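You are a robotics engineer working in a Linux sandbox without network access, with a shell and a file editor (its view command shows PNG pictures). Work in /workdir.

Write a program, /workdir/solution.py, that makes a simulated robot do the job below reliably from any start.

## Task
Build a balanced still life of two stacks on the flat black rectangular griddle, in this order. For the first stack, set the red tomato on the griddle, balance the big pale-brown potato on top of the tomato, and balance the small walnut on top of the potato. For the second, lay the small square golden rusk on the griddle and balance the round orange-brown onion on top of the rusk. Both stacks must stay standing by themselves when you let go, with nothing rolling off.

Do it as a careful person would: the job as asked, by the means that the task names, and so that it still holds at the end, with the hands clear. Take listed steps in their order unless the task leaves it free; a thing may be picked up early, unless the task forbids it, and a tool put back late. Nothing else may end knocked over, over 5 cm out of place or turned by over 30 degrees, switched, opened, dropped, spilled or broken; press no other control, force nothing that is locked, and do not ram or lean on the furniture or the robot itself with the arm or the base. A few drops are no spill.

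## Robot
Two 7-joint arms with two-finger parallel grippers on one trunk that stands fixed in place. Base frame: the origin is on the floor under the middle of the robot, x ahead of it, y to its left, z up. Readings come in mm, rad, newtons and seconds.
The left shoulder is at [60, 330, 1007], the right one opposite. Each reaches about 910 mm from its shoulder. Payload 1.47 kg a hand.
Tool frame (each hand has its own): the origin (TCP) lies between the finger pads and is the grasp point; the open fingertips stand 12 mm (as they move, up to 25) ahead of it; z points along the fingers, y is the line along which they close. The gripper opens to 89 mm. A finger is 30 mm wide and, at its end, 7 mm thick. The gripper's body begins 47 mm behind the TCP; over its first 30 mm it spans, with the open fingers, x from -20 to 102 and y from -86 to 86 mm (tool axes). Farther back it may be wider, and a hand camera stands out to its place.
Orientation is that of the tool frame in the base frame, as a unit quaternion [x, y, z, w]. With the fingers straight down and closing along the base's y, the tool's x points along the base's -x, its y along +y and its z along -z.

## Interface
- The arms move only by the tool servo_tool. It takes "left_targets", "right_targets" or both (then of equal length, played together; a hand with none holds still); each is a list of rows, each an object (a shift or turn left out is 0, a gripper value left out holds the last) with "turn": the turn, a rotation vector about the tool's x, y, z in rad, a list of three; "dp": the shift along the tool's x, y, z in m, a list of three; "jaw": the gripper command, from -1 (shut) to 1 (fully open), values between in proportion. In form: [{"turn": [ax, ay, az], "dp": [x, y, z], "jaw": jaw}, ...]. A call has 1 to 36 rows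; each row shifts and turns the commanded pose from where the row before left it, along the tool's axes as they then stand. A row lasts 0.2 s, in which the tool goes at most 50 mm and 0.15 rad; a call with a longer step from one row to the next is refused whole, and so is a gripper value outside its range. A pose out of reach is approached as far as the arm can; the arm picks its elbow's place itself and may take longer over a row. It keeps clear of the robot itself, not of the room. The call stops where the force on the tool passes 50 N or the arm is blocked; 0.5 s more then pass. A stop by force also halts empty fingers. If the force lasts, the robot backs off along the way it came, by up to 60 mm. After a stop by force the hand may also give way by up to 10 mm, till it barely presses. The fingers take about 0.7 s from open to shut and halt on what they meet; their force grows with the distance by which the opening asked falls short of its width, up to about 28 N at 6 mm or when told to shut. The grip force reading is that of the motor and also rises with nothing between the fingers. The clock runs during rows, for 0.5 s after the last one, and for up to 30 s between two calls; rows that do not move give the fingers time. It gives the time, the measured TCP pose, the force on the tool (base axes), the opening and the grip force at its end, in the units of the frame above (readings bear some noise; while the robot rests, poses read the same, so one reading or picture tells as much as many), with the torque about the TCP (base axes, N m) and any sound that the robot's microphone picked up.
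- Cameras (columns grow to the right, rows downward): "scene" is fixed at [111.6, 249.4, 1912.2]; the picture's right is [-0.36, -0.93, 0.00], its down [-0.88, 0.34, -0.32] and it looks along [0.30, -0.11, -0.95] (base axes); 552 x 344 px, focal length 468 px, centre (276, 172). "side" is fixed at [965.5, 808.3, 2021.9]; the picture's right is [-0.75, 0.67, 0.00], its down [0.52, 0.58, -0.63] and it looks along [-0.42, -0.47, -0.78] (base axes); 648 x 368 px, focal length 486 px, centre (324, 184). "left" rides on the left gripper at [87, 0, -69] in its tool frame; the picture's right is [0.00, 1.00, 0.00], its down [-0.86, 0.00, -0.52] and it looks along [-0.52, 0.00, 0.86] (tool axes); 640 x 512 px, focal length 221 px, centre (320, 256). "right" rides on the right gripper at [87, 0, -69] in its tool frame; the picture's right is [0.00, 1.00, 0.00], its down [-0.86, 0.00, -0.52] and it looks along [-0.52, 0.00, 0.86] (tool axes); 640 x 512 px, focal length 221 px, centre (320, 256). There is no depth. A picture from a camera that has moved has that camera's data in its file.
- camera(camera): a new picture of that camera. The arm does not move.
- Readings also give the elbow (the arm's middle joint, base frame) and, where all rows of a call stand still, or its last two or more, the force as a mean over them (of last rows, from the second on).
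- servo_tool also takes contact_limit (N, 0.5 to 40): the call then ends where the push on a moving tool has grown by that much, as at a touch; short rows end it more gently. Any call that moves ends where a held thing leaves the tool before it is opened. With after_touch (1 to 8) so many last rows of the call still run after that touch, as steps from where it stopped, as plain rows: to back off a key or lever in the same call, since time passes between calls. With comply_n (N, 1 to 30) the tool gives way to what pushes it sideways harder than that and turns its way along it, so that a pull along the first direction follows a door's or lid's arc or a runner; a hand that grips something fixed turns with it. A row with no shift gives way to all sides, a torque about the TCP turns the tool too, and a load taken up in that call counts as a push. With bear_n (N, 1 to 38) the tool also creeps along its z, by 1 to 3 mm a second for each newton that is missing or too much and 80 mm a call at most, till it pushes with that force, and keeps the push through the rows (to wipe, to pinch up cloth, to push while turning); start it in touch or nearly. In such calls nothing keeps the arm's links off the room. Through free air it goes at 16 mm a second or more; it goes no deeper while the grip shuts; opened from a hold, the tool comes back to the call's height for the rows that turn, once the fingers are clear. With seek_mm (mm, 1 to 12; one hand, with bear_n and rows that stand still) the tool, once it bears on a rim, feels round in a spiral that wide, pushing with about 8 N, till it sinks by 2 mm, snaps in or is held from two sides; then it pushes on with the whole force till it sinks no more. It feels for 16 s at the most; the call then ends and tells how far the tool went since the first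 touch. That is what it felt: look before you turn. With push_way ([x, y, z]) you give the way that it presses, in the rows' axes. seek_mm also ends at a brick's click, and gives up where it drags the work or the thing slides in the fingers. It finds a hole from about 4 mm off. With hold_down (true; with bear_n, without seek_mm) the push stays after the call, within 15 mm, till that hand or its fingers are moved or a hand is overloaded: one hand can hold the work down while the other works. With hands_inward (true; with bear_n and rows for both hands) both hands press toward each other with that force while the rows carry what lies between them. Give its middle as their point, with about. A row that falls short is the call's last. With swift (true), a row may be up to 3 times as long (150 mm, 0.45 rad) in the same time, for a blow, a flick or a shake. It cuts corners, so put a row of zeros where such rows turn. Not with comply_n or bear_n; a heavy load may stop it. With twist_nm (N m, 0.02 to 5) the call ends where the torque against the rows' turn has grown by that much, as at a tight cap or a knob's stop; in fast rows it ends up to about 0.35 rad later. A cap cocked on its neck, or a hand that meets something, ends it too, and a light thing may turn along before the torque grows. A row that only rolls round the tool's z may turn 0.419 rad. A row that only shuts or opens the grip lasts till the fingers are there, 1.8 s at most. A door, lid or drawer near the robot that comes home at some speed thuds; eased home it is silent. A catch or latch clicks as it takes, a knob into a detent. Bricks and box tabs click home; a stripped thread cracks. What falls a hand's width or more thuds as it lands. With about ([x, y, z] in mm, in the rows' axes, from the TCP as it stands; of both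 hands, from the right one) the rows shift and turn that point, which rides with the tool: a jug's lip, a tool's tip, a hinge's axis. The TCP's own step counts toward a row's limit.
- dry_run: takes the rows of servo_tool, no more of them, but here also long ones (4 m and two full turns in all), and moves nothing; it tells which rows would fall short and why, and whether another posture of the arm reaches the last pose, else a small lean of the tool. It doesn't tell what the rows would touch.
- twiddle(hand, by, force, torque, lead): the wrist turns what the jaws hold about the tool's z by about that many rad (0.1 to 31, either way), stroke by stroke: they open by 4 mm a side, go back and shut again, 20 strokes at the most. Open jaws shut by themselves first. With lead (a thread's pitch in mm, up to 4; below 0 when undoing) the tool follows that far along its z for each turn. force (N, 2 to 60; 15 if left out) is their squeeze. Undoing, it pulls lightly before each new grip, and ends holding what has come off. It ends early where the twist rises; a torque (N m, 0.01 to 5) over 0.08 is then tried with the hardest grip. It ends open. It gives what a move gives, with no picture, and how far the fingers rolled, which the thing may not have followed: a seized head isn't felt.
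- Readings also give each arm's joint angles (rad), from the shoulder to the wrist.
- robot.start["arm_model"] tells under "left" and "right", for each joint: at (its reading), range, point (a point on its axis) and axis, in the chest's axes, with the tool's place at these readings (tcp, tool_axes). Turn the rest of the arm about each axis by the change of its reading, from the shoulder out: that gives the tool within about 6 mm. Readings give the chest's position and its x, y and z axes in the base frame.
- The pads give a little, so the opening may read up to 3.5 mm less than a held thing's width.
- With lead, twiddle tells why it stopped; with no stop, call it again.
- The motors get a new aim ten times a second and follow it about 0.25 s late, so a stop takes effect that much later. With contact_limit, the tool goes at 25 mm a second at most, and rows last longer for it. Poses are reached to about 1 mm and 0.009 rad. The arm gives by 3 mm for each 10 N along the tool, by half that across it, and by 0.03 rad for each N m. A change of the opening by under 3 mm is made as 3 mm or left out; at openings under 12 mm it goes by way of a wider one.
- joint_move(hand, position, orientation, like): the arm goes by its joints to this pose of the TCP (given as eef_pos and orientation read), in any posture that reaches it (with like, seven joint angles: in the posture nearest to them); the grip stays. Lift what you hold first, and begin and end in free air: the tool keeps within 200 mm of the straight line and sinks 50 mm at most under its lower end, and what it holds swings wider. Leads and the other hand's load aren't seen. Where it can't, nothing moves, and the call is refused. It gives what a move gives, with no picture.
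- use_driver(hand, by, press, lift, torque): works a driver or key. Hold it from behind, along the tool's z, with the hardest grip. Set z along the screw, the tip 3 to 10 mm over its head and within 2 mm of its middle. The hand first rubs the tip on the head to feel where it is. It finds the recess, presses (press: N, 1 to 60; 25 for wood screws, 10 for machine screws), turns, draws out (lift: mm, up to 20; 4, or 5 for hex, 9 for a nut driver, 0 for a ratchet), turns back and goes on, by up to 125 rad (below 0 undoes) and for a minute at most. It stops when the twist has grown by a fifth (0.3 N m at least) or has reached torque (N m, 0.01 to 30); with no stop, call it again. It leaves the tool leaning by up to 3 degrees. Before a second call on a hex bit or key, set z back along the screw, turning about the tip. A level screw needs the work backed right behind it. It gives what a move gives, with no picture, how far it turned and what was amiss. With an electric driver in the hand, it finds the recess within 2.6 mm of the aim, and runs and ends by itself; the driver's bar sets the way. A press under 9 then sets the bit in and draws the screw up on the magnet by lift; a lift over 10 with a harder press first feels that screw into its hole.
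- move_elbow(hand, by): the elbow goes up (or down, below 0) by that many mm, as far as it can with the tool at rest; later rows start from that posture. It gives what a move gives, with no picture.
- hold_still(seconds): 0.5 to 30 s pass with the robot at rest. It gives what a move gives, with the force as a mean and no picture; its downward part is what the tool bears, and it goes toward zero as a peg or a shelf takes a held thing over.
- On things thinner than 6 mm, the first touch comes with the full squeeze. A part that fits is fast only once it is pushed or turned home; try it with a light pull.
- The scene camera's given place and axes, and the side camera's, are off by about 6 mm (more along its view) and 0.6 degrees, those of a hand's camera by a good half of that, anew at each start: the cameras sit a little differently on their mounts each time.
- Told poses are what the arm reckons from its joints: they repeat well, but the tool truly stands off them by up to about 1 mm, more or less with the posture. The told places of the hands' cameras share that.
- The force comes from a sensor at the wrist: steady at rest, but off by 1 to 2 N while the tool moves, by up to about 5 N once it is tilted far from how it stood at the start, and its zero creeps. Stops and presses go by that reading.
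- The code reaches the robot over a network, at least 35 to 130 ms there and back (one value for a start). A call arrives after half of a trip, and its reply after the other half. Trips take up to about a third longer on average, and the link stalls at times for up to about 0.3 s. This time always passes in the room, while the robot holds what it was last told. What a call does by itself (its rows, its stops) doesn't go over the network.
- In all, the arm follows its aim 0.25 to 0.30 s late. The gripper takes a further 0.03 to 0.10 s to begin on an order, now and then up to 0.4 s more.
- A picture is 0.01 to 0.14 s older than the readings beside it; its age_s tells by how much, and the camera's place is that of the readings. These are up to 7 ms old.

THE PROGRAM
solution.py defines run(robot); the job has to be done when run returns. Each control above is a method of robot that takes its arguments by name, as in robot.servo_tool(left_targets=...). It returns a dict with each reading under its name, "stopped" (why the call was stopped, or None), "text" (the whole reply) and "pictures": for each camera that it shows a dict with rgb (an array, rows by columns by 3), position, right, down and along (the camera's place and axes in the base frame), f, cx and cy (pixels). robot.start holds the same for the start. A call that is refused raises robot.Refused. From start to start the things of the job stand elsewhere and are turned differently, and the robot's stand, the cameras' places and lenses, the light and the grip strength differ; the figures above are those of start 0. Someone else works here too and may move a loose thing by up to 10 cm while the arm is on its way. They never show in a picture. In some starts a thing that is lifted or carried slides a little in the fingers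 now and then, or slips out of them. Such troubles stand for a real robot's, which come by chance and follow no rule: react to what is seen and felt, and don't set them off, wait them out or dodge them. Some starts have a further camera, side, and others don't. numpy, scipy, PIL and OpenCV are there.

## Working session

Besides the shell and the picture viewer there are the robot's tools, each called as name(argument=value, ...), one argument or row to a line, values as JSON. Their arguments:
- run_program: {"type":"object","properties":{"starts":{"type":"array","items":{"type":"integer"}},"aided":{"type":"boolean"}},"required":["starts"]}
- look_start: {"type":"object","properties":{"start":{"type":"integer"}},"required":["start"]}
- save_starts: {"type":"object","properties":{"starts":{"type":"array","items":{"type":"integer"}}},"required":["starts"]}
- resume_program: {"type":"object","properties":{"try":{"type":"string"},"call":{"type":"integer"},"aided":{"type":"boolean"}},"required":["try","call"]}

Start 0 reads:
clock: 0.0
left_eef_pos: [289.8, 360.8, 1172.6]
left_orientation: [0.0, 1.0, 0.0, -0.001]
left_contact_force: [0.0, 0.0, 0.0]
left_ft_torque: [0.0, 0.0, 0.0]
left_finger_gap: 88.8
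left_gripper_force: 0.1
left_joint angles: [-1.038, -0.869, 0.403, 2.032, 0.323, 1.922, 2.487]
left_elbow: [-20.1, 154.0, 1233.0]
right_eef_pos: [317.0, 43.7, 1205.5]
right_orientation: [-0.001, 1.0, 0.0, 0.0]
right_contact_force: [0.0, 0.0, 0.0]
right_ft_torque: [0.0, 0.0, 0.0]
right_finger_gap: 88.8
right_gripper_force: 0.1
right_joint angles: [0.888, 0.033, 0.082, 1.306, -0.002, 1.803, -2.173]
right_elbow: [96.0, -279.2, 1298.0]
chest position: [0.0, 0.1, 1007.1]
chest axes: [[1.0, 0.0, 0.0], [0.0, 1.0, 0.0], [0.0, 0.0, 1.0]]
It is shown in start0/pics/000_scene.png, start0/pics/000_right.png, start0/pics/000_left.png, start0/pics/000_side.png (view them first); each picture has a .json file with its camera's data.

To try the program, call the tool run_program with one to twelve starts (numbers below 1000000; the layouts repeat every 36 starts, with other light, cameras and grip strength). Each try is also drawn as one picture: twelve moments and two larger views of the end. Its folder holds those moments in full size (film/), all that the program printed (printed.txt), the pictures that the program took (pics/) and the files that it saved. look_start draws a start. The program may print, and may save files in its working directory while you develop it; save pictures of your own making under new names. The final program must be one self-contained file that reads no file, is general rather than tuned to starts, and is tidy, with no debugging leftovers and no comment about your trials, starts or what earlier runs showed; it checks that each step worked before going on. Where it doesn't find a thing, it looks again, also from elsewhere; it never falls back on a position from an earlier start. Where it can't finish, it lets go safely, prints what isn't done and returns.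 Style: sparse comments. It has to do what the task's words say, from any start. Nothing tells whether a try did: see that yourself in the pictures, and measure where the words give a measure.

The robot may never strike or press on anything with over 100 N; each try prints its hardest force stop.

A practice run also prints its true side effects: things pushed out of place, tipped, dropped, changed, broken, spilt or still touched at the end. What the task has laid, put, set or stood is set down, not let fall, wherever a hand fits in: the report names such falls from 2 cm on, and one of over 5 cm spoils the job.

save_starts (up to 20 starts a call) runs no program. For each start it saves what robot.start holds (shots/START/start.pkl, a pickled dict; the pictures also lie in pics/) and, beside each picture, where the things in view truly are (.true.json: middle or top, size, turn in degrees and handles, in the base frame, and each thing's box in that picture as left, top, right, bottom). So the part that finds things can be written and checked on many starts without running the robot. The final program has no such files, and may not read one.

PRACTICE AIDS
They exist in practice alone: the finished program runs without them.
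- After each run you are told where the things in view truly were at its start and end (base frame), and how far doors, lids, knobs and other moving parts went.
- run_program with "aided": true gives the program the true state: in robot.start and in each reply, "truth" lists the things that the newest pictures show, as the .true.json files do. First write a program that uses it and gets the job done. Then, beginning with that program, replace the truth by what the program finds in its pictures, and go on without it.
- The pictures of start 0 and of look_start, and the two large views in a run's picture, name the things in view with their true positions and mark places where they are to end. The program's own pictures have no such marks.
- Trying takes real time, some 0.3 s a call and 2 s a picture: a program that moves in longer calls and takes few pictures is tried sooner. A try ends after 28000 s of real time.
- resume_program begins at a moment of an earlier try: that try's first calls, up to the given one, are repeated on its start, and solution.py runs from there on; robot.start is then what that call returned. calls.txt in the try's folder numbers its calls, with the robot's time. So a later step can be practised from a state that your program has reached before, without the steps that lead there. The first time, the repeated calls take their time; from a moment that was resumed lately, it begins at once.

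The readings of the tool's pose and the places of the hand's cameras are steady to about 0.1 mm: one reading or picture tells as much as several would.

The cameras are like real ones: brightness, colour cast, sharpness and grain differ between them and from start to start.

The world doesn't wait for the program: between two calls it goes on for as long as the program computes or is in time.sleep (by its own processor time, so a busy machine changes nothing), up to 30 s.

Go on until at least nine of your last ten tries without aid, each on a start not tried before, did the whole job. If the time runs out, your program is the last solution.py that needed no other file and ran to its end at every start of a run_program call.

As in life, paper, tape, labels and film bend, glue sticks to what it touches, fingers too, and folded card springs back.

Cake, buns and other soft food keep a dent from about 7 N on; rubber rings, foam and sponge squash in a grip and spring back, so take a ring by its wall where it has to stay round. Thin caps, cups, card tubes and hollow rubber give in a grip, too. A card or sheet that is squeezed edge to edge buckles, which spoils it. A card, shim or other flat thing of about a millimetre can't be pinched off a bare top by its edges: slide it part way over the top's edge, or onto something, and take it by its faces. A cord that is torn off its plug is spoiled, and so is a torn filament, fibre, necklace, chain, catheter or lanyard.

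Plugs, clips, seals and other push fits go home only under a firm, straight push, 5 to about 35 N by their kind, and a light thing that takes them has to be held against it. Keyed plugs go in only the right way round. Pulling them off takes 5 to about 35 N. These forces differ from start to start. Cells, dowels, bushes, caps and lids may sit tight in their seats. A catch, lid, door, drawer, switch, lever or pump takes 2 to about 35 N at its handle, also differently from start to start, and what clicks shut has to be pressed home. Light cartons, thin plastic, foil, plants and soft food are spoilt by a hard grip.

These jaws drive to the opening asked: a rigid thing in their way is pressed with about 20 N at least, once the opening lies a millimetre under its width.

```bash
cd /workdir; ls -laR . | head -50; cat start0/pics/*.json; nproc; free -g; python3 -c "import cv2, scipy, numpy; print(cv2.__version__, scipy.__version__, numpy.__version__)"; pip list 2>/dev/null
```

```text
.:
total 16
drwxr-xr-x  4 agent agent 4096 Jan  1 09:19 .
drwxr-xr-x 22 root  root  4096 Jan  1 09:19 ..
drwxr-xr-x  2 agent agent 4096 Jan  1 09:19 pics
drwxr-xr-x  3 agent agent 4096 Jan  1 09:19 start0

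./pics:
total 8
drwxr-xr-x 2 agent agent 4096 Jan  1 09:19 .
drwxr-xr-x 4 agent agent 4096 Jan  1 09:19 ..

./start0:
total 12
drwxr-xr-x 3 agent agent 4096 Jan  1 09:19 .
drwxr-xr-x 4 agent agent 4096 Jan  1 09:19 ..
drwxr-xr-x 2 agent agent 4096 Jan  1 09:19 pics

./start0/pics:
total 1548
drwxr-xr-x 2 agent agent   4096 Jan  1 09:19 .
drwxr-xr-x 3 agent agent   4096 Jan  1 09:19 ..
-rw-r--r-- 1 agent agent    195 Jan  1  1970 000_left.json
-rw-r--r-- 1 agent agent 455442 Jan  1  1970 000_left.png
-rw-r--r-- 1 agent agent    192 Jan  1  1970 000_right.json
-rw-r--r-- 1 agent agent 430993 Jan  1  1970 000_right.png
-rw-r--r-- 1 agent agent    197 Jan  1  1970 000_scene.json
-rw-r--r-- 1 agent agent 297677 Jan  1  1970 000_scene.png
-rw-r--r-- 1 agent agent    194 Jan  1  1970 000_side.json
-rw-r--r-- 1 agent agent 367305 Jan  1  1970 000_side.png
{"position": [203.1, 360.7, 1242.7], "right": [0.0007, 1.0, -0.0007], "down": [0.8567, -0.0004, 0.5158], "along": [0.5158, -0.0009, -0.8567], "f": 221.3, "cx": 320.0, "cy": 256.0, "age_s": 0.018}{"position": [230.3, 44.1, 1275.2], "right": [-0.0002, 1.0, 0.0003], "down": [0.8562, 0.0001, 0.5166], "along": [0.5166, 0.0003, -0.8562], "f": 221.3, "cx": 320.0, "cy": 256.0, "age_s": 0.015}{"position": [111.6, 249.4, 1912.2], "right": [-0.3582, -0.9336, 0.0], "down": [-0.8847, 0.3394, -0.3195], "along": [0.2983, -0.1145, -0.9476], "f": 468.0, "cx": 276.0, "cy": 172.0, "age_s": 0.082}{"position": [965.5, 808.3, 2021.9], "right": [-0.7465, 0.6653, 0.0], "down": [0.5189, 0.5823, -0.6258], "along": [-0.4164, -0.4672, -0.78], "f": 486.4, "cx": 324.0, "cy": 184.0, "age_s": 0.101}2
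               total        used        free      shared  buff/cache   available
Mem:               3           0           3           0           0           3
Swap:              0           0           0
4.12.0 1.16.1 2.3.5
```

View /workdir/start0/pics/000_scene.png

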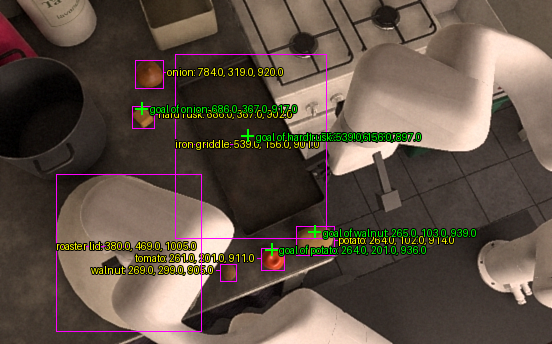

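View /workdir/start0/pics/000_right.png

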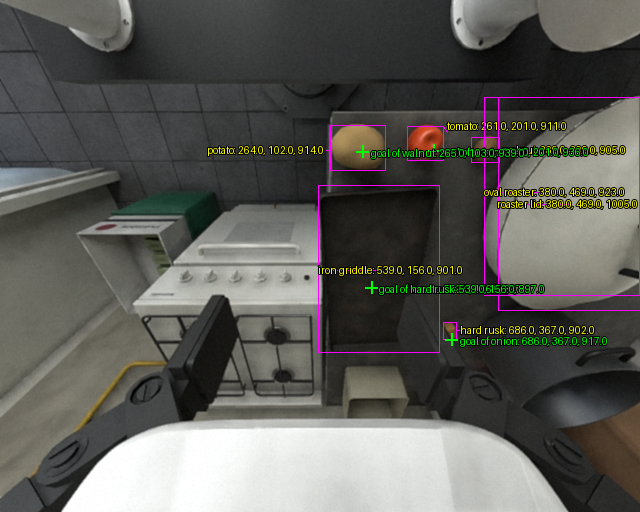

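View /workdir/start0/pics/000_left.png

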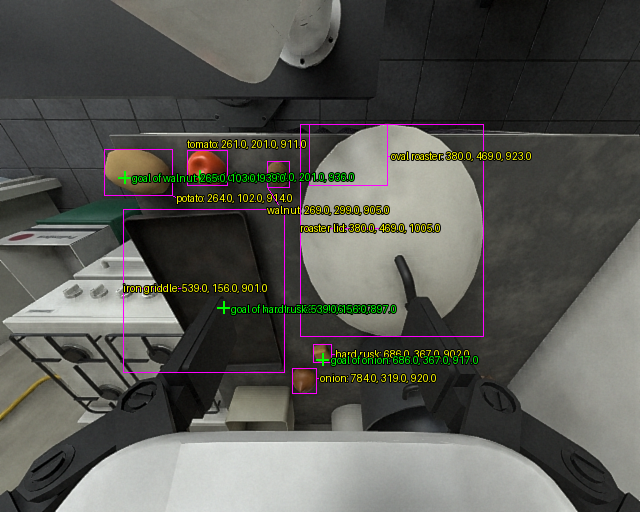

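View /workdir/start0/pics/000_side.png

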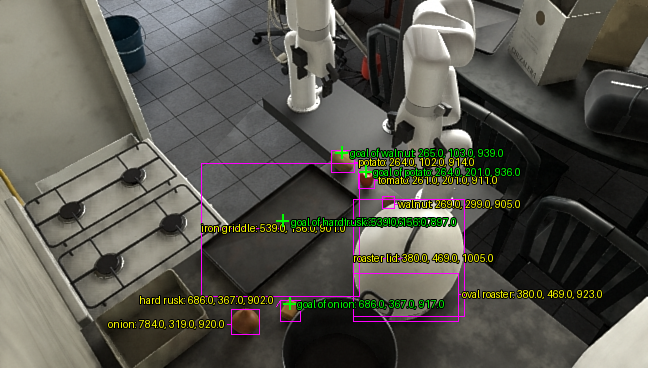

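save_starts(
  starts=[0,1,2,3,4,5,6,7,8,9,10,11,12,13,14,15,16,17,18,19],
)

```text
shots/0: start.pkl, pics/000_scene.true.json, pics/000_right.true.json, pics/000_left.true.json, pics/000_side.true.json
shots/1: start.pkl, pics/000_scene.true.json, pics/000_right.true.json, pics/000_left.true.json, pics/000_side.true.json
shots/2: start.pkl, pics/000_scene.true.json, pics/000_right.true.json, pics/000_left.true.json, pics/000_side.true.json
shots/3: start.pkl, pics/000_scene.true.json, pics/000_right.true.json, pics/000_left.true.json, pics/000_side.true.json
shots/4: start.pkl, pics/000_scene.true.json, pics/000_right.true.json, pics/000_left.true.json, pics/000_side.true.json
shots/5: start.pkl, pics/000_scene.true.json, pics/000_right.true.json, pics/000_left.true.json, pics/000_side.true.json
shots/6: start.pkl, pics/000_scene.true.json, pics/000_right.true.json, pics/000_left.true.json, pics/000_side.true.json
shots/7: start.pkl, pics/000_scene.true.json, pics/000_right.true.json, pics/000_left.true.json, pics/000_side.true.json
shots/8: start.pkl, pics/000_scene.true.json, pics/000_right.true.json, pics/000_left.true.json, pics/000_side.true.json
shots/9: start.pkl, pics/000_scene.true.json, pics/000_right.true.json, pics/000_left.true.json, pics/000_side.true.json
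shots/10: start.pkl, pics/000_scene.true.json, pics/000_right.true.json, pics/000_left.true.json, pics/000_side.true.json
shots/11: start.pkl, pics/000_scene.true.json, pics/000_right.true.json, pics/000_left.true.json, pics/000_side.true.json
shots/12: start.pkl, pics/000_scene.true.json, pics/000_right.true.json, pics/000_left.true.json, pics/000_side.true.json
shots/13: start.pkl, pics/000_scene.true.json, pics/000_right.true.json, pics/000_left.true.json, pics/000_side.true.json
shots/14: start.pkl, pics/000_scene.true.json, pics/000_right.true.json, pics/000_left.true.json, pics/000_side.true.json
shots/15: start.pkl, pics/000_scene.true.json, pics/000_right.true.json, pics/000_left.true.json, pics/000_side.true.json
shots/16: start.pkl, pics/000_scene.true.json, pics/000_right.true.json, pics/000_left.true.json, pics/000_side.true.json
shots/17: start.pkl, pics/000_scene.true.json, pics/000_right.true.json, pics/000_left.true.json, pics/000_side.true.json
shots/18: start.pkl, pics/000_scene.true.json, pics/000_right.true.json, pics/000_left.true.json, pics/000_side.true.json
shots/19: start.pkl, pics/000_scene.true.json, pics/000_right.true.json, pics/000_left.true.json, pics/000_side.true.json
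```

save_starts(
  starts=[20,21,22,23,24,25],
)

```text
shots/20: start.pkl, pics/000_scene.true.json, pics/000_right.true.json, pics/000_left.true.json, pics/000_side.true.json
shots/21: start.pkl, pics/000_scene.true.json, pics/000_right.true.json, pics/000_left.true.json, pics/000_side.true.json
shots/22: start.pkl, pics/000_scene.true.json, pics/000_right.true.json, pics/000_left.true.json, pics/000_side.true.json
shots/23: start.pkl, pics/000_scene.true.json, pics/000_right.true.json, pics/000_left.true.json, pics/000_side.true.json
shots/24: start.pkl, pics/000_scene.true.json, pics/000_right.true.json, pics/000_left.true.json, pics/000_side.true.json
shots/25: start.pkl, pics/000_scene.true.json, pics/000_right.true.json, pics/000_left.true.json, pics/000_side.true.json
```

save_starts(
  starts=[26,27,28,29,30,31,32,33,34,35],
)

```text
shots/26: start.pkl, pics/000_scene.true.json, pics/000_right.true.json, pics/000_left.true.json, pics/000_side.true.json
shots/27: start.pkl, pics/000_scene.true.json, pics/000_right.true.json, pics/000_left.true.json, pics/000_side.true.json
shots/28: start.pkl, pics/000_scene.true.json, pics/000_right.true.json, pics/000_left.true.json, pics/000_side.true.json
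shots/29: start.pkl, pics/000_scene.true.json, pics/000_right.true.json, pics/000_left.true.json, pics/000_side.true.json
shots/30: start.pkl, pics/000_scene.true.json, pics/000_right.true.json, pics/000_left.true.json, pics/000_side.true.json
shots/31: start.pkl, pics/000_scene.true.json, pics/000_right.true.json, pics/000_left.true.json, pics/000_side.true.json
shots/32: start.pkl, pics/000_scene.true.json, pics/000_right.true.json, pics/000_left.true.json, pics/000_side.true.json
shots/33: start.pkl, pics/000_scene.true.json, pics/000_right.true.json, pics/000_left.true.json, pics/000_side.true.json
shots/34: start.pkl, pics/000_scene.true.json, pics/000_right.true.json, pics/000_left.true.json, pics/000_side.true.json
shots/35: start.pkl, pics/000_scene.true.json, pics/000_right.true.json, pics/000_left.true.json, pics/000_side.true.json
```

```bash
cd /workdir; mkdir -p dev; cat > dev/common.py <<'E'
import pickle, json, glob, numpy as np, cv2
def load(s):
    d=pickle.load(open(f'/workdir/shots/{s}/start.pkl','rb'))
    tr={}; boxes={}
    for f in glob.glob(f'/workdir/shots/{s}/pics/*.true.json'):
        cam=f.split('_')[-1].split('.')[0]
        boxes[cam]={}
        for t in json.load(open(f))['things']:
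            tr[t['name']]=t; boxes[cam][t['name']]=t.get('box')
    return d,tr,boxes
def save(p,rgb): cv2.imwrite(p,cv2.cvtColor(np.ascontiguousarray(rgb),cv2.COLOR_RGB2BGR))
def grid(ims,n,w=None,h=None):
    w=w or max(i.shape[1] for i in ims); h=h or max(i.shape[0] for i in ims)
    R=(len(ims)+n-1)//n
    o=np.zeros((R*h,n*w,3),np.uint8)
    for k,i in enumerate(ims):
        if i.shape[0]>h or i.shape[1]>w:
            s=min(h/i.shape[0],w/i.shape[1]); i=cv2.resize(i,(int(i.shape[1]*s),int(i.shape[0]*s)),interpolation=cv2.INTER_AREA)
        o[k//n*h:k//n*h+i.shape[0],k%n*w:k%n*w+i.shape[1]]=i
    return o
E
cd dev; python3 -c "
from common import *
for s in range(26):
    d,tr,b=load(s)
    print(s,list(d['pictures']),d['left_eef_pos'],d['right_eef_pos'],d['chest position'],d['left_orientation'],d['right_orientation'])
    for n,t in sorted(tr.items()): print('   ',n,t['centre'],t['size'],t['yaw'],t['tilt'],t['foot_top_z'],[c for c in b if n in b[c]])
"
```

```text
0 ['scene', 'right', 'left', 'side'] [289.8, 360.8, 1172.6] [317.0, 43.7, 1205.5] [0.0, 0.1, 1007.1] [0.0, 1.0, 0.0, -0.001] [-0.001, 1.0, 0.0, 0.0]
    hard rusk [686.0, 367.0, 902.0] [45.0, 36.0, 24.0] -159.0 0 [890.0, 914.0] ['side', 'scene', 'right', 'left']
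    iron griddle [539.0, 156.0, 901.0] [420.0, 200.0, 22.0] 4.0 0 [890.0, 912.0] ['side', 'scene', 'right', 'left']
    onion [784.0, 319.0, 920.0] [66.0, 66.0, 62.0] 9.0 16 [878.0, 962.0] ['side', 'scene', 'right', 'left']
    oval roaster [380.0, 469.0, 923.0] [360.0, 253.0, 66.0] -160.0 0 [890.0, 956.0] ['side', 'scene', 'right', 'left']
    potato [264.0, 102.0, 914.0] [85.0, 59.0, 49.0] 80.0 0 [890.0, 939.0] ['side', 'scene', 'right', 'left']
    roaster lid [380.0, 469.0, 1005.0] [360.0, 253.0, 98.0] -160.0 0 [956.0, 1053.0] ['side', 'scene', 'right', 'left']
    tomato [261.0, 201.0, 911.0] [46.0, 50.0, 44.0] -36.0 7 [885.0, 937.0] ['side', 'scene', 'right', 'left']
    walnut [269.0, 299.0, 905.0] [37.0, 31.0, 30.0] 0.0 0 [890.0, 920.0] ['side', 'scene', 'right', 'left']
1 ['scene', 'right', 'left', 'side'] [392.3, 491.1, 1137.2] [390.8, 21.4, 1145.7] [0.0, -0.1, 1007.0] [0.001, 1.0, -0.001, 0.0] [-0.001, 1.0, -0.001, 0.0]
    hard rusk [799.0, 342.0, 902.0] [45.0, 36.0, 24.0] -147.0 0 [890.0, 914.0] ['side', 'scene', 'right', 'left']
    iron griddle [600.0, 196.0, 901.0] [420.0, 200.0, 22.0] 0.0 0 [890.0, 912.0] ['side', 'scene', 'right', 'left']
    onion [906.0, 354.0, 920.0] [66.0, 66.0, 62.0] 87.0 16 [878.0, 962.0] ['side', 'scene', 'right', 'left']
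    oval roaster [430.0, 466.0, 923.0] [360.0, 253.0, 66.0] -160.0 0 [890.0, 956.0] ['side', 'scene', 'right', 'left']
    potato [309.0, 104.0, 914.0] [85.0, 59.0, 49.0] -94.0 0 [890.0, 939.0] ['side', 'scene', 'right', 'left']
    roaster lid [430.0, 466.0, 1005.0] [360.0, 253.0, 98.0] -160.0 0 [956.0, 1053.0] ['side', 'scene', 'right', 'left']
    stock pot [755.0, 556.0, 975.0] [310.0, 230.0, 170.0] 10.0 0 [890.0, 1060.0] ['side', 'scene', 'right', 'left']
    tomato [302.0, 215.0, 911.0] [46.0, 50.0, 44.0] -11.0 7 [885.0, 937.0] ['side', 'scene', 'right', 'left']
    walnut [319.0, 296.0, 905.0] [37.0, 31.0, 30.0] 0.0 0 [890.0, 920.0] ['side', 'scene', 'right', 'left']
2 ['scene', 'right', 'left', 'side'] [392.1, 518.1, 1149.0] [316.3, 46.6, 1153.0] [-0.1, 0.1, 1007.0] [0.001, 1.0, -0.001, 0.0] [-0.002, 1.0, 0.0, 0.001]
    hard rusk [722.0, 447.0, 902.0] [45.0, 36.0, 24.0] -67.0 0 [890.0, 914.0] ['side', 'scene', 'right', 'left']
    iron griddle [600.0, 293.0, 901.0] [420.0, 200.0, 22.0] 0.0 0 [890.0, 912.0] ['side', 'scene', 'right', 'left']
    onion [838.0, 443.0, 920.0] [66.0, 66.0, 62.0] 101.0 16 [878.0, 962.0] ['side', 'scene', 'right', 'left']
    oval roaster [430.0, 563.0, 923.0] [360.0, 253.0, 66.0] -160.0 0 [890.0, 956.0] ['side', 'scene', 'right', 'left']
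    potato [319.0, 188.0, 914.0] [85.0, 59.0, 49.0] 48.0 0 [890.0, 939.0] ['side', 'scene', 'right', 'left']
    roaster lid [430.0, 563.0, 1005.0] [360.0, 253.0, 98.0] -160.0 0 [956.0, 1053.0] ['side', 'scene', 'right', 'left']
    stock pot [755.0, 653.0, 975.0] [310.0, 230.0, 170.0] 10.0 0 [890.0, 1060.0] ['side', 'scene', 'right', 'left']
    tomato [349.0, 278.0, 911.0] [46.0, 50.0, 44.0] 3.0 7 [885.0, 937.0] ['side', 'scene', 'right', 'left']
    walnut [319.0, 393.0, 905.0] [37.0, 31.0, 30.0] 0.0 0 [890.0, 920.0] ['side', 'scene', 'right', 'left']
3 ['scene', 'right', 'left', 'side'] [281.9, 272.4, 1191.3] [327.2, -329.9, 1191.5] [0.1, -0.1, 1007.0] [0.001, 1.0, 0.0, 0.001] [0.0, 1.0, 0.0, -0.001]
    hard rusk [636.0, 340.0, 902.0] [45.0, 36.0, 24.0] -136.0 0 [890.0, 914.0] ['side', 'scene', 'right', 'left']
    iron griddle [550.0, 179.0, 901.0] [420.0, 200.0, 22.0] 0.0 0 [890.0, 912.0] ['side', 'scene', 'right', 'left']
    onion [831.0, 331.0, 920.0] [66.0, 66.0, 62.0] 110.0 16 [878.0, 962.0] ['side', 'scene', 'right', 'left']
    oval roaster [383.0, 458.0, 923.0] [360.0, 253.0, 66.0] -162.0 0 [890.0, 956.0] ['side', 'scene', 'right', 'left']
    potato [279.0, 90.0, 914.0] [85.0, 59.0, 49.0] 0.0 0 [890.0, 939.0] ['side', 'scene', 'right', 'left']
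    roaster lid [383.0, 460.0, 1005.0] [360.0, 253.0, 98.0] -162.0 0 [955.0, 1054.0] ['side', 'scene', 'right', 'left']
    tomato [258.0, 182.0, 911.0] [46.0, 50.0, 44.0] -39.0 7 [885.0, 937.0] ['side', 'scene', 'right', 'left']
    walnut [269.0, 279.0, 905.0] [37.0, 31.0, 30.0] 0.0 0 [890.0, 920.0] ['side', 'scene', 'right', 'left']
4 ['scene', 'right', 'left', 'side'] [421.9, 392.8, 1165.7] [316.7, 46.7, 1138.9] [0.1, 0.2, 1007.2] [0.0, 1.0, 0.001, 0.001] [-0.001, 1.0, -0.001, 0.0]
    hard rusk [748.0, 362.0, 902.0] [45.0, 36.0, 24.0] -60.0 0 [890.0, 914.0] ['side', 'scene', 'right', 'left']
    iron griddle [600.0, 210.0, 901.0] [420.0, 200.0, 22.0] 0.0 0 [890.0, 912.0] ['side', 'scene', 'right', 'left']
    onion [841.0, 372.0, 920.0] [66.0, 66.0, 62.0] 163.0 16 [878.0, 962.0] ['side', 'scene', 'right', 'left']
    oval roaster [430.0, 480.0, 923.0] [360.0, 253.0, 66.0] -160.0 0 [890.0, 956.0] ['side', 'scene', 'right', 'left']
    potato [329.0, 121.0, 914.0] [85.0, 59.0, 49.0] 0.0 0 [890.0, 939.0] ['side', 'scene', 'right', 'left']
    roaster lid [430.0, 480.0, 1005.0] [360.0, 253.0, 98.0] -160.0 0 [956.0, 1053.0] ['side', 'scene', 'right', 'left']
    stock pot [755.0, 570.0, 975.0] [310.0, 230.0, 170.0] 10.0 0 [890.0, 1060.0] ['side', 'scene', 'right', 'left']
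    tomato [308.0, 192.0, 911.0] [46.0, 50.0, 44.0] 101.0 7 [885.0, 937.0] ['side', 'scene', 'right', 'left']
    walnut [319.0, 310.0, 905.0] [37.0, 31.0, 30.0] 0.0 0 [890.0, 920.0] ['side', 'scene', 'right', 'left']
5 ['scene', 'right', 'left', 'side'] [400.6, 506.8, 1135.4] [549.6, -330.3, 1135.4] [0.0, -0.0, 1007.1] [0.0, 1.0, 0.002, 0.0] [0.001, 1.0, 0.0, 0.001]Traceback (most recent call last):
  File "<string>", line 6, in <module>
    for n,t in sorted(tr.items()): print('   ',n,t['centre'],t['size'],t['yaw'],t['tilt'],t['foot_top_z'],[c for c in b if n in b[c]])
                                                             ~^^^^^^^^
KeyError: 'size'
```

```bash
cd /workdir/dev; cat ../shots/5/pics/000_scene.true.json; echo; python3 -c "
from common import *
for s in range(36):
    d,tr,b=load(s)
    print(s,len(d['pictures']),np.round(d['left_eef_pos']),np.round(d['right_eef_pos']),d['chest position'][2], ' | '.join('%s %d,%d,%d y%s t%s'%(n.split()[-1][:4],*t.get('centre',[0,0,0]),t.get('yaw'),t.get('tilt')) for n,t in sorted(tr.items())))
"
```

```text
{"time_s": 0.0, "things": [{"name": "tomato", "centre": [242.0, 194.0, 911.0], "size": [46.0, 50.0, 44.0], "yaw": 0.0, "tilt": 7, "foot_top_z": [885.0, 937.0], "box": [221, 180, 239, 200]}, {"name": "iron griddle", "centre": [550.0, 188.0, 901.0], "size": [420.0, 200.0, 22.0], "yaw": 0.0, "tilt": 0, "foot_top_z": [890.0, 912.0], "box": [257, 90, 438, 216]}, {"name": "potato", "centre": [260.0, 112.0, 914.0], "size": [85.0, 59.0, 49.0], "yaw": -95.0, "tilt": 0, "foot_top_z": [890.0, 939.0], "box": [235, 202, 261, 235]}, {"name": "walnut", "centre": [269.0, 288.0, 905.0], "size": [37.0, 31.0, 30.0], "yaw": 0.0, "tilt": 0, "foot_top_z": [890.0, 920.0], "box": [222, 145, 236, 158]}, {"name": "hard rusk", "centre": [643.0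, 327.0, 902.0], "size": [45.0, 36.0, 24.0], "yaw": -31.0, "tilt": 0, "foot_top_z": [890.0, 914.0], "box": [351, 83, 370, 99]}, {"name": "onion", "centre": [831.0, 316.0, 920.0], "size": [66.0, 66.0, 62.0], "yaw": 68.0, "tilt": 16, "foot_top_z": [878.0, 962.0], "box": [416, 57, 441, 82]}, {"name": "roaster lid", "centre": [381.0, 463.0, 1005.0], "size": [360.0, 253.0, 98.0], "yaw": -161.0, "tilt": 0, "foot_top_z": [956.0, 1054.0], "box": [181, 12, 311, 125]}, {"name": "oval roaster", "centre": [382.0, 463.0, 923.0], "size": [360.0, 253.0, 66.0], "yaw": -161.0, "tilt": 0, "foot_top_z": [890.0, 956.0], "box": [192, 60, 311, 128]}, {"name": "stock pot", "centre": [705.0, 548.0, 975.0], "size": [310.0, 230.0, 170.0], "yaw": 10.0, "tilt": 0, "foot_top_z": [890.0, 1060.0], "handles": [[850.0, 574.0, 1048.0], [560.0, 522.0, 1048.0]], "box": [303, 0, 403, 48]}, {"name": "oven knob", "centre": [629.0, -360.0, 745.0], "handles": [[620.0, -360.0, 745.0]], "moves": "turns", "axis": [1.0, 0.0, 0.0], "pivot": [640.0, -360.0, 745.0], "now": -0.0, "shut_open": [0.0, 210.0], "box": [433, 336, 446, 344]}, {"name": "front right ring knob", "centre": [629.0, -285.0, 745.0], "handles": [[620.0, -285.0, 745.0]], "moves": "turns", "axis": [1.0, 0.0, 0.0], "pivot": [640.0, -285.0, 745.0], "now": -0.0, "shut_open": [0.0, 180.0], "box": [421, 308, 436, 323]}, {"name": "back right ring knob", "centre": [629.0, -210.0, 745.0], "handles": [[620.0, -210.0, 745.0]], "moves": "turns", "axis": [1.0, 0.0, 0.0], "pivot": [640.0, -210.0, 745.0], "now": -0.0, "shut_open": [0.0, 180.0], "box": [411, 282, 425, 296]}, {"name": "back left ring knob", "centre": [629.0, -135.0, 745.0], "handles": [[620.0, -135.0, 745.0]], "moves": "turns", "axis": [1.0, 0.0, 0.0], "pivot": [640.0, -135.0, 745.0], "now": -0.0, "shut_open":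 [0.0, 180.0], "box": [400, 255, 414, 270]}]}
0 4 [ 290.  361. 1173.] [ 317.   44. 1206.] 1007.1 rusk 686,367,902 y-159.0 t0 | grid 539,156,901 y4.0 t0 | onio 784,319,920 y9.0 t16 | roas 380,469,923 y-160.0 t0 | pota 264,102,914 y80.0 t0 | lid 380,469,1005 y-160.0 t0 | toma 261,201,911 y-36.0 t7 | waln 269,299,905 y0.0 t0
1 4 [ 392.  491. 1137.] [ 391.   21. 1146.] 1007.0 rusk 799,342,902 y-147.0 t0 | grid 600,196,901 y0.0 t0 | onio 906,354,920 y87.0 t16 | roas 430,466,923 y-160.0 t0 | pota 309,104,914 y-94.0 t0 | lid 430,466,1005 y-160.0 t0 | pot 755,556,975 y10.0 t0 | toma 302,215,911 y-11.0 t7 | waln 319,296,905 y0.0 t0
2 4 [ 392.  518. 1149.] [ 316.   47. 1153.] 1007.0 rusk 722,447,902 y-67.0 t0 | grid 600,293,901 y0.0 t0 | onio 838,443,920 y101.0 t16 | roas 430,563,923 y-160.0 t0 | pota 319,188,914 y48.0 t0 | lid 430,563,1005 y-160.0 t0 | pot 755,653,975 y10.0 t0 | toma 349,278,911 y3.0 t7 | waln 319,393,905 y0.0 t0
3 4 [ 282.  272. 1191.] [ 327. -330. 1192.] 1007.0 rusk 636,340,902 y-136.0 t0 | grid 550,179,901 y0.0 t0 | onio 831,331,920 y110.0 t16 | roas 383,458,923 y-162.0 t0 | pota 279,90,914 y0.0 t0 | lid 383,460,1005 y-162.0 t0 | toma 258,182,911 y-39.0 t7 | waln 269,279,905 y0.0 t0
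4 4 [ 422.  393. 1166.] [ 317.   47. 1139.] 1007.2 rusk 748,362,902 y-60.0 t0 | grid 600,210,901 y0.0 t0 | onio 841,372,920 y163.0 t16 | roas 430,480,923 y-160.0 t0 | pota 329,121,914 y0.0 t0 | lid 430,480,1005 y-160.0 t0 | pot 755,570,975 y10.0 t0 | toma 308,192,911 y101.0 t7 | waln 319,310,905 y0.0 t0
5 4 [ 401.  507. 1135.] [ 550. -330. 1135.] 1007.1 knob 629,-135,745 yNone tNone | knob 629,-210,745 yNone tNone | knob 629,-285,745 yNone tNone | rusk 643,327,902 y-31.0 t0 | grid 550,188,901 y0.0 t0 | onio 831,316,920 y68.0 t16 | roas 382,463,923 y-161.0 t0 | knob 629,-360,745 yNone tNone | pota 260,112,914 y-95.0 t0 | lid 381,463,1005 y-161.0 t0 | pot 705,548,975 y10.0 t0 | toma 242,194,911 y0.0 t7 | waln 269,288,905 y0.0 t0
6 4 [ 314.  341. 1179.] [ 315.   58. 1170.] 1006.9 rusk 694,422,902 y-152.0 t0 | grid 550,260,901 y0.0 t0 | onio 814,439,920 y-97.0 t16 | roas 380,530,923 y-160.0 t0 | pota 262,160,914 y-58.0 t0 | lid 380,530,1005 y-160.0 t0 | toma 258,297,911 y-46.0 t7 | waln 269,360,905 y0.0 t0
7 4 [ 280.  274. 1190.] [ 434. -330. 1189.] 1007.0 rusk 697,325,902 y17.0 t0 | grid 550,176,901 y0.0 t0 | onio 817,347,920 y-168.0 t16 | roas 396,460,923 y-155.0 t0 | pota 279,87,914 y0.0 t0 | lid 405,477,1003 y-148.0 t3 | toma 252,181,911 y-167.0 t7 | waln 269,276,905 y0.0 t0
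8 4 [ 345.  370. 1229.] [ 434. -330. 1096.] 1007.0 knob 629,-135,745 yNone tNone | knob 629,-210,745 yNone tNone | knob 629,-285,745 yNone tNone | rusk 798,308,902 y166.0 t0 | grid 550,238,901 y0.0 t0 | onio 792,375,920 y1.0 t16 | roas 380,508,923 y-160.0 t0 | knob 629,-360,745 yNone tNone | pota 266,110,914 y-55.0 t0 | lid 380,508,1005 y-160.0 t0 | toma 292,261,911 y17.0 t7 | waln 269,338,905 y0.0 t0
9 4 [ 372.  355. 1168.] [ 434. -330. 1168.] 1006.9 rusk 797,218,902 y-172.0 t0 | grid 550,189,901 y0.0 t0 | onio 811,357,920 y-141.0 t16 | roas 383,467,923 y-161.0 t0 | pota 279,100,914 y0.0 t0 | lid 383,468,1005 y-161.0 t0 | pot 705,549,975 y10.0 t0 | toma 249,203,911 y162.0 t7 | waln 269,289,905 y0.0 t0
10 4 [ 324.  446. 1237.] [ 318.   40. 1186.] 1007.0 rusk 695,322,902 y-163.0 t0 | grid 573,149,901 y0.0 t0 | onio 806,372,920 y-22.0 t16 | roas 380,480,923 y-160.0 t0 | pota 251,141,914 y91.0 t0 | lid 380,480,1005 y-160.0 t0 | toma 299,226,911 y-89.0 t7 | waln 269,310,905 y0.0 t0
11 4 [ 298.  409. 1168.] [ 328. -330. 1168.] 1007.1 rusk 650,439,902 y0.0 t0 | grid 550,279,901 y0.0 t0 | onio 836,411,920 y95.0 t16 | roas 380,549,923 y-160.0 t0 | pota 276,179,914 y-29.0 t0 | lid 380,549,1005 y-160.0 t0 | toma 263,276,911 y-175.0 t7 | waln 269,379,905 y0.0 t0
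12 4 [ 321.  412. 1222.] [ 434. -330. 1096.] 1006.9 knob 679,-210,745 yNone tNone | knob 679,-285,745 yNone tNone | rusk 680,318,902 y-6.0 t0 | grid 600,181,901 y0.0 t0 | onio 779,340,920 y79.0 t16 | roas 431,453,923 y-161.0 t0 | knob 679,-360,745 yNone tNone | pota 310,103,914 y71.0 t0 | lid 431,455,1005 y-161.0 t0 | toma 314,212,911 y-10.0 t7 | waln 319,281,905 y0.0 t0
13 4 [ 302.  419. 1176.] [ 391.   19. 1167.] 1006.9 rusk 681,396,902 y-4.0 t0 | grid 550,237,901 y0.0 t0 | onio 817,404,920 y5.0 t16 | roas 380,507,923 y-160.0 t0 | pota 278,122,914 y65.0 t0 | lid 380,507,1005 y-160.0 t0 | toma 257,255,911 y180.0 t7 | waln 269,337,905 y0.0 t0
14 4 [ 388.  466. 1168.] [ 319.   33. 1164.] 1006.9 rusk 745,399,902 y57.0 t0 | grid 600,230,901 y0.0 t0 | onio 877,362,920 y62.0 t16 | roas 430,500,923 y-160.0 t0 | pota 329,141,914 y0.0 t0 | lid 430,500,1005 y-160.0 t0 | pot 755,590,975 y10.0 t0 | toma 332,217,911 y137.0 t7 | waln 319,330,905 y0.0 t0
15 4 [ 320.   12. 1192.] [ 305. -244. 1190.] 1007.3 rusk 793,-221,902 y-153.0 t0 | grid 557,-220,901 y-45.0 t0 | onio 859,-304,920 y-112.0 t11 | roas 628,91,923 y155.0 t0 | pota 275,-111,914 y-99.0 t0 | lid 628,91,1005 y155.0 t0 | toma 362,-50,911 y33.0 t7 | waln 430,49,905 y-45.0 t0
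16 4 [ 324.  480. 1176.] [ 327. -330. 1176.] 1006.9 rusk 690,415,902 y-8.0 t0 | grid 550,280,901 y0.0 t0 | onio 836,444,920 y165.0 t16 | roas 380,550,923 y-160.0 t0 | pota 279,191,914 y0.0 t0 | lid 380,550,1005 y-160.0 t0 | toma 298,316,911 y81.0 t7 | waln 269,380,905 y0.0 t0
17 4 [ 422.  481. 1206.] [ 320.   18. 1175.] 1006.9 rusk 675,387,902 y-94.0 t0 | grid 550,230,901 y0.0 t0 | onio 832,367,920 y50.0 t16 | roas 380,500,923 y-160.0 t0 | pota 279,141,914 y0.0 t0 | lid 380,500,1005 y-160.0 t0 | pot 705,590,975 y10.0 t0 | toma 263,226,911 y-150.0 t7 | waln 269,330,905 y0.0 t0
18 4 [ 331.  380. 1229.] [ 434. -330. 1096.] 1006.9 knob 629,-135,745 yNone tNone | knob 629,-210,745 yNone tNone | knob 629,-285,745 yNone tNone | rusk 735,381,902 y-140.0 t0 | grid 552,186,901 y-2.0 t0 | onio 821,380,920 y9.0 t16 | roas 380,508,923 y-160.0 t0 | knob 629,-360,745 yNone tNone | pota 263,117,914 y-102.0 t0 | lid 380,508,1005 y-160.0 t0 | toma 290,249,911 y-125.0 t7 | waln 269,338,905 y0.0 t0
19 4 [ 409.  476. 1234.] [ 319.   25. 1161.] 1007.0 rusk 711,394,902 y-102.0 t0 | grid 550,232,901 y0.0 t0 | onio 801,381,920 y97.0 t16 | roas 380,502,923 y-160.0 t0 | pota 269,172,914 y-172.0 t0 | lid 380,502,1005 y-160.0 t0 | pot 705,592,975 y10.0 t0 | toma 255,265,911 y136.0 t7 | waln 269,332,905 y0.0 t0
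20 4 [ 389.   48. 1198.] [ 299. -254. 1179.] 1006.9 rusk 764,-232,902 y127.0 t0 | grid 554,-224,901 y-45.0 t0 | onio 852,-314,920 y171.0 t11 | roas 624,87,923 y155.0 t0 | pota 299,-96,914 y-45.0 t0 | lid 624,87,1005 y155.0 t0 | toma 350,-38,911 y7.0 t7 | waln 426,45,905 y-45.0 t0
21 4 [ 354.  421. 1136.] [ 320.   15. 1209.] 1007.2 rusk 678,415,902 y-128.0 t0 | grid 550,236,901 y0.0 t0 | onio 782,385,920 y78.0 t16 | roas 380,506,923 y-160.0 t0 | pota 275,117,914 y-98.0 t0 | lid 380,506,1005 y-160.0 t0 | pot 705,596,975 y10.0 t0 | toma 445,90,911 y106.0 t7 | waln 269,336,905 y0.0 t0
22 4 [ 378.  518. 1137.] [ 327. -330. 1138.] 1007.0 rusk 655,426,902 y7.0 t0 | grid 551,223,901 y-4.0 t0 | onio 851,432,920 y78.0 t16 | roas 380,555,923 y-160.0 t0 | pota 259,206,914 y180.0 t0 | lid 380,555,1005 y-160.0 t0 | pot 705,645,975 y10.0 t0 | toma 267,277,911 y19.0 t7 | waln 269,385,905 y0.0 t0
23 4 [ 271.  282. 1198.] [ 319.   34. 1188.] 1007.1 rusk 678,378,902 y86.0 t0 | grid 550,230,901 y0.0 t0 | onio 796,387,920 y100.0 t16 | roas 380,500,923 y-160.0 t0 | pota 270,106,914 y122.0 t0 | lid 380,500,1005 y-160.0 t0 | toma 245,244,911 y23.0 t7 | waln 269,330,905 y0.0 t0
24 4 [ 323.  331. 1178.] [ 327. -330. 1179.] 1007.0 rusk 635,358,902 y-104.0 t0 | grid 550,190,901 y0.0 t0 | onio 801,337,920 y108.0 t16 | roas 381,464,923 y-161.0 t0 | pota 272,112,914 y138.0 t0 | lid 383,468,1005 y-161.0 t0 | toma 248,210,911 y5.0 t7 | waln 269,290,905 y0.0 t0
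25 4 [ 389.  488. 1199.] [ 327. -330. 1199.] 1006.9 rusk 650,340,902 y0.0 t0 | grid 550,180,901 y0.0 t0 | onio 743,341,920 y-20.0 t16 | roas 382,458,923 y-162.0 t0 | pota 279,91,914 y0.0 t0 | lid 382,458,1005 y-162.0 t0 | pot 705,540,975 y10.0 t0 | toma 293,180,911 y177.0 t7 | waln 269,280,905 y0.0 t0
26 4 [ 252.  388. 1242.] [ 320.   21. 1215.] 1007.0 rusk 719,407,902 y-132.0 t0 | grid 649,243,901 y-180.0 t0 | onio 816,414,920 y82.0 t16 | roas 430,553,923 y-160.0 t0 | pota 358,194,914 y63.0 t0 | lid 430,553,1005 y-160.0 t0 | toma 351,299,911 y24.0 t7 | waln 319,383,905 y0.0 t0
27 4 [ 357.  409. 1241.] [ 320.   14. 1232.] 1007.0 rusk 716,409,902 y-130.0 t0 | grid 600,237,901 y0.0 t0 | onio 871,385,920 y167.0 t16 | roas 430,507,923 y-160.0 t0 | pota 315,103,914 y139.0 t0 | lid 430,507,1005 y-160.0 t0 | toma 353,244,911 y172.0 t7 | waln 319,337,905 y0.0 t0
28 4 [ 373.  486. 1193.] [ 314.   62. 1146.] 1006.7 rusk 801,290,902 y79.0 t0 | grid 550,233,901 y0.0 t0 | onio 829,375,920 y34.0 t16 | roas 380,503,923 y-160.0 t0 | pota 279,175,914 y-2.0 t0 | lid 380,503,1005 y-160.0 t0 | pot 705,593,975 y10.0 t0 | toma 240,266,911 y0.0 t7 | waln 269,333,905 y0.0 t0
29 4 [ 315.   60. 1235.] [ 324. -220. 1227.] 1007.1 rusk 796,-185,902 y-174.0 t0 | grid 592,-186,901 y-45.0 t0 | onio 895,-277,920 y-66.0 t11 | pota 346,-55,914 y53.0 t0 | lid 663,125,1005 y155.0 t0 | toma 405,27,911 y-45.0 t7 | waln 464,83,905 y-45.0 t0
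30 4 [ 376.  448. 1193.] [ 434. -330. 1192.] 1006.9 rusk 721,330,902 y-166.0 t0 | grid 550,180,901 y0.0 t0 | onio 807,313,920 y-12.0 t16 | roas 382,457,923 y-161.0 t0 | pota 279,91,914 y0.0 t0 | lid 383,458,1005 y-161.0 t0 | pot 705,540,975 y10.0 t0 | toma 285,189,911 y2.0 t7 | waln 269,280,905 y0.0 t0
31 4 [ 396.  439. 1208.] [ 387.   60. 1111.] 1007.0 butt 633,5,745 yNone tNone | rusk 667,384,902 y152.0 t0 | grid 550,210,901 y0.0 t0 | onio 792,347,920 y1.0 t16 | roas 380,480,923 y-160.0 t0 | pota 262,132,914 y-109.0 t0 | lid 380,480,1005 y-160.0 t0 | pot 705,570,975 y10.0 t0 | toma 268,229,911 y0.0 t7 | waln 269,310,905 y0.0 t0
32 4 [ 323.  416. 1163.] [ 327. -330. 1163.] 1007.1 rusk 701,331,902 y94.0 t0 | grid 550,188,901 y0.0 t0 | onio 785,351,920 y-50.0 t16 | roas 383,465,923 y-161.0 t0 | pota 279,99,914 y0.0 t0 | lid 381,466,1005 y-161.0 t0 | toma 292,176,911 y-170.0 t7 | waln 269,288,905 y0.0 t0
33 4 [ 309.  344. 1239.] [ 434. -330. 1096.] 1007.0 knob 629,-160,745 yNone tNone | knob 629,-235,745 yNone tNone | rusk 661,378,902 y-108.0 t0 | grid 550,236,901 y0.0 t0 | onio 835,379,920 y-18.0 t16 | roas 380,506,923 y-160.0 t0 | knob 629,-310,745 yNone tNone | pota 291,165,914 y-102.0 t0 | lid 380,506,1005 y-160.0 t0 | toma 268,255,911 y0.0 t7 | waln 269,336,905 y0.0 t0
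34 4 [ 357.  521. 1197.] [ 327. -330. 1198.] 1006.9 rusk 681,395,902 y-99.0 t0 | grid 600,237,901 y0.0 t0 | onio 801,386,920 y179.0 t16 | roas 430,507,923 y-160.0 t0 | pota 328,114,914 y-69.0 t0 | lid 430,507,1005 y-160.0 t0 | toma 301,284,911 y-82.0 t7 | waln 319,337,905 y0.0 t0
35 4 [ 321.   15. 1229.] [ 358. -357. 1164.] 1006.9 butt 452,-444,745 yNone tNone | knob 403,-487,745 yNone tNone | rusk 748,-283,902 y87.0 t0 | grid 520,-258,901 y-45.0 t0 | onio 825,-335,920 y39.0 t11 | roas 590,53,923 y155.0 t0 | pota 265,-130,914 y-45.0 t0 | lid 590,53,1005 y155.0 t0 | toma 312,-73,911 y-117.0 t7 | waln 392,11,905 y-45.0 t0
```

```bash
cd /workdir/dev; python3 -c "
from common import *
for k in range(3):
    save(f'scene{k}.png',grid([cv2.putText(load(s)[0]['pictures']['scene']['rgb'].copy(),str(s),(5,25),0,1,(0,255,0),2) for s in range(k*12,k*12+12)],3,600,380))
    save(f'left{k}.png',grid([cv2.putText(load(s)[0]['pictures']['left']['rgb'].copy(),str(s),(5,25),0,1,(0,255,0),2) for s in range(k*12,k*12+12)],4,500,400))
for s in range(36):
    d,_,_=load(s); print(s,[(c,p['rgb'].shape[:2],p['f'],np.round(p['position']).tolist()) for c,p in d['pictures'].items() if c!='right'])
"
```

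```text
0 [('scene', (344, 552), 468.0, [112.0, 249.0, 1912.0]), ('left', (512, 640), 221.3, [203.0, 361.0, 1243.0]), ('side', (368, 648), 486.4, [966.0, 808.0, 2022.0])]
1 [('scene', (344, 552), 335.9, [164.0, 185.0, 1960.0]), ('left', (512, 640), 221.3, [306.0, 491.0, 1207.0]), ('side', (368, 648), 505.5, [334.0, -530.0, 1598.0])]
2 [('scene', (344, 552), 350.2, [282.0, -1.0, 1910.0]), ('left', (512, 640), 221.3, [305.0, 518.0, 1219.0]), ('side', (368, 648), 357.2, [968.0, 816.0, 1634.0])]
3 [('scene', (344, 552), 315.5, [553.0, 173.0, 2068.0]), ('left', (512, 640), 221.3, [195.0, 272.0, 1261.0]), ('side', (368, 648), 505.5, [598.0, -569.0, 1878.0])]
4 [('scene', (344, 552), 460.1, [311.0, 355.0, 1957.0]), ('left', (512, 640), 221.3, [335.0, 393.0, 1236.0]), ('side', (368, 648), 505.5, [914.0, -344.0, 1654.0])]
5 [('scene', (344, 552), 453.0, [282.0, -10.0, 2024.0]), ('left', (512, 640), 221.3, [314.0, 506.0, 1206.0]), ('side', (368, 648), 505.5, [924.0, -614.0, 1540.0])]
6 [('scene', (344, 552), 275.0, [649.0, 511.0, 1936.0]), ('left', (512, 640), 221.3, [227.0, 341.0, 1249.0]), ('side', (368, 648), 505.5, [691.0, -433.0, 1644.0])]
7 [('scene', (344, 552), 472.6, [515.0, 56.0, 2082.0]), ('left', (512, 640), 221.3, [193.0, 274.0, 1260.0]), ('side', (368, 648), 373.9, [899.0, 771.0, 1589.0])]
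8 [('scene', (344, 552), 472.6, [262.0, -306.0, 1994.0]), ('left', (512, 640), 221.3, [258.0, 370.0, 1300.0]), ('side', (368, 648), 500.4, [883.0, -528.0, 1764.0])]
9 [('scene', (344, 552), 471.2, [329.0, -4.0, 2086.0]), ('left', (512, 640), 221.3, [285.0, 355.0, 1237.0]), ('side', (368, 648), 505.5, [903.0, -541.0, 1771.0])]
10 [('scene', (344, 552), 472.6, [500.0, 113.0, 1985.0]), ('left', (512, 640), 221.3, [237.0, 446.0, 1307.0]), ('side', (368, 648), 505.5, [775.0, -344.0, 1706.0])]
11 [('scene', (344, 552), 472.6, [351.0, -94.0, 2078.0]), ('left', (512, 640), 221.3, [211.0, 410.0, 1238.0]), ('side', (368, 648), 486.6, [651.0, -585.0, 1844.0])]
12 [('scene', (344, 552), 472.6, [540.0, -3.0, 2032.0]), ('left', (512, 640), 221.3, [234.0, 412.0, 1292.0]), ('side', (368, 648), 350.5, [690.0, 587.0, 1830.0])]
13 [('scene', (344, 552), 472.6, [429.0, 8.0, 1977.0]), ('left', (512, 640), 221.3, [215.0, 419.0, 1245.0]), ('side', (368, 648), 505.5, [919.0, -412.0, 1567.0])]
14 [('scene', (344, 552), 448.1, [505.0, 128.0, 1984.0]), ('left', (512, 640), 221.3, [301.0, 466.0, 1237.0]), ('side', (368, 648), 505.5, [998.0, -126.0, 1756.0])]
15 [('scene', (344, 552), 268.0, [744.0, -144.0, 1961.0]), ('left', (512, 640), 221.3, [234.0, 12.0, 1262.0]), ('side', (368, 648), 505.5, [502.0, -768.0, 1786.0])]
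16 [('scene', (344, 552), 472.6, [300.0, -92.0, 2081.0]), ('left', (512, 640), 221.3, [238.0, 480.0, 1246.0]), ('side', (368, 648), 505.5, [799.0, -572.0, 1811.0])]
17 [('scene', (344, 552), 296.6, [169.0, 107.0, 1936.0]), ('left', (512, 640), 221.3, [335.0, 481.0, 1276.0]), ('side', (368, 648), 505.5, [886.0, -416.0, 1554.0])]
18 [('scene', (344, 552), 472.6, [532.0, -159.0, 2066.0]), ('left', (512, 640), 221.3, [244.0, 380.0, 1299.0]), ('side', (368, 648), 332.3, [733.0, 602.0, 1877.0])]
19 [('scene', (344, 552), 301.1, [548.0, 416.0, 1951.0]), ('left', (512, 640), 221.3, [322.0, 476.0, 1304.0]), ('side', (368, 648), 505.5, [868.0, -232.0, 1700.0])]
20 [('scene', (344, 552), 348.4, [725.0, -51.0, 1954.0]), ('left', (512, 640), 221.3, [302.0, 48.0, 1268.0]), ('side', (368, 648), 505.5, [641.0, 494.0, 1693.0])]
21 [('scene', (344, 552), 438.7, [315.0, 20.0, 1952.0]), ('left', (512, 640), 221.3, [268.0, 421.0, 1207.0]), ('side', (368, 648), 505.5, [801.0, -415.0, 1616.0])]
22 [('scene', (344, 552), 472.6, [438.0, -75.0, 2087.0]), ('left', (512, 640), 221.3, [292.0, 518.0, 1207.0]), ('side', (368, 648), 292.3, [831.0, 573.0, 1908.0])]
23 [('scene', (344, 552), 280.8, [542.0, 274.0, 1989.0]), ('left', (512, 640), 221.3, [185.0, 282.0, 1268.0]), ('side', (368, 648), 505.5, [706.0, -468.0, 1642.0])]
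24 [('scene', (344, 552), 472.6, [402.0, -106.0, 2067.0]), ('left', (512, 640), 221.3, [237.0, 331.0, 1248.0]), ('side', (368, 648), 505.5, [732.0, -767.0, 1606.0])]
25 [('scene', (344, 552), 472.6, [291.0, -104.0, 1989.0]), ('left', (512, 640), 221.3, [303.0, 488.0, 1270.0]), ('side', (368, 648), 505.5, [905.0, -495.0, 1639.0])]
26 [('scene', (344, 552), 472.6, [569.0, -78.0, 1905.0]), ('left', (512, 640), 221.3, [166.0, 389.0, 1312.0]), ('side', (368, 648), 505.5, [789.0, -751.0, 1759.0])]
27 [('scene', (344, 552), 344.3, [625.0, 525.0, 1939.0]), ('left', (512, 640), 221.3, [271.0, 410.0, 1312.0]), ('side', (368, 648), 505.5, [962.0, -257.0, 1731.0])]
28 [('scene', (344, 552), 361.1, [529.0, 420.0, 1976.0]), ('left', (512, 640), 221.3, [286.0, 486.0, 1264.0]), ('side', (368, 648), 505.5, [784.0, -362.0, 1649.0])]
29 [('scene', (344, 552), 408.9, [296.0, -136.0, 1963.0]), ('left', (512, 640), 221.3, [228.0, 60.0, 1305.0]), ('side', (368, 648), 505.5, [546.0, -816.0, 1693.0])]
30 [('scene', (344, 552), 472.6, [290.0, -283.0, 1957.0]), ('left', (512, 640), 221.3, [289.0, 449.0, 1263.0]), ('side', (368, 648), 359.4, [891.0, 698.0, 1636.0])]
31 [('scene', (344, 552), 334.1, [245.0, 22.0, 1938.0]), ('left', (512, 640), 221.3, [308.0, 439.0, 1278.0]), ('side', (368, 648), 505.5, [22.0, 784.0, 1655.0])]
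32 [('scene', (344, 552), 340.7, [203.0, 97.0, 2037.0]), ('left', (512, 640), 221.3, [236.0, 416.0, 1233.0]), ('side', (368, 648), 505.5, [803.0, -631.0, 1706.0])]
33 [('scene', (344, 552), 472.6, [584.0, -136.0, 2069.0]), ('left', (512, 640), 221.3, [223.0, 344.0, 1309.0]), ('side', (368, 648), 317.8, [945.0, 499.0, 1850.0])]
34 [('scene', (344, 552), 444.4, [672.0, -134.0, 1983.0]), ('left', (512, 640), 221.3, [270.0, 520.0, 1267.0]), ('side', (368, 648), 422.7, [933.0, 728.0, 2120.0])]
35 [('scene', (344, 552), 472.6, [307.0, -234.0, 1977.0]), ('left', (512, 640), 221.3, [234.0, 15.0, 1299.0]), ('side', (368, 648), 327.8, [1083.0, -215.0, 1736.0])]
```

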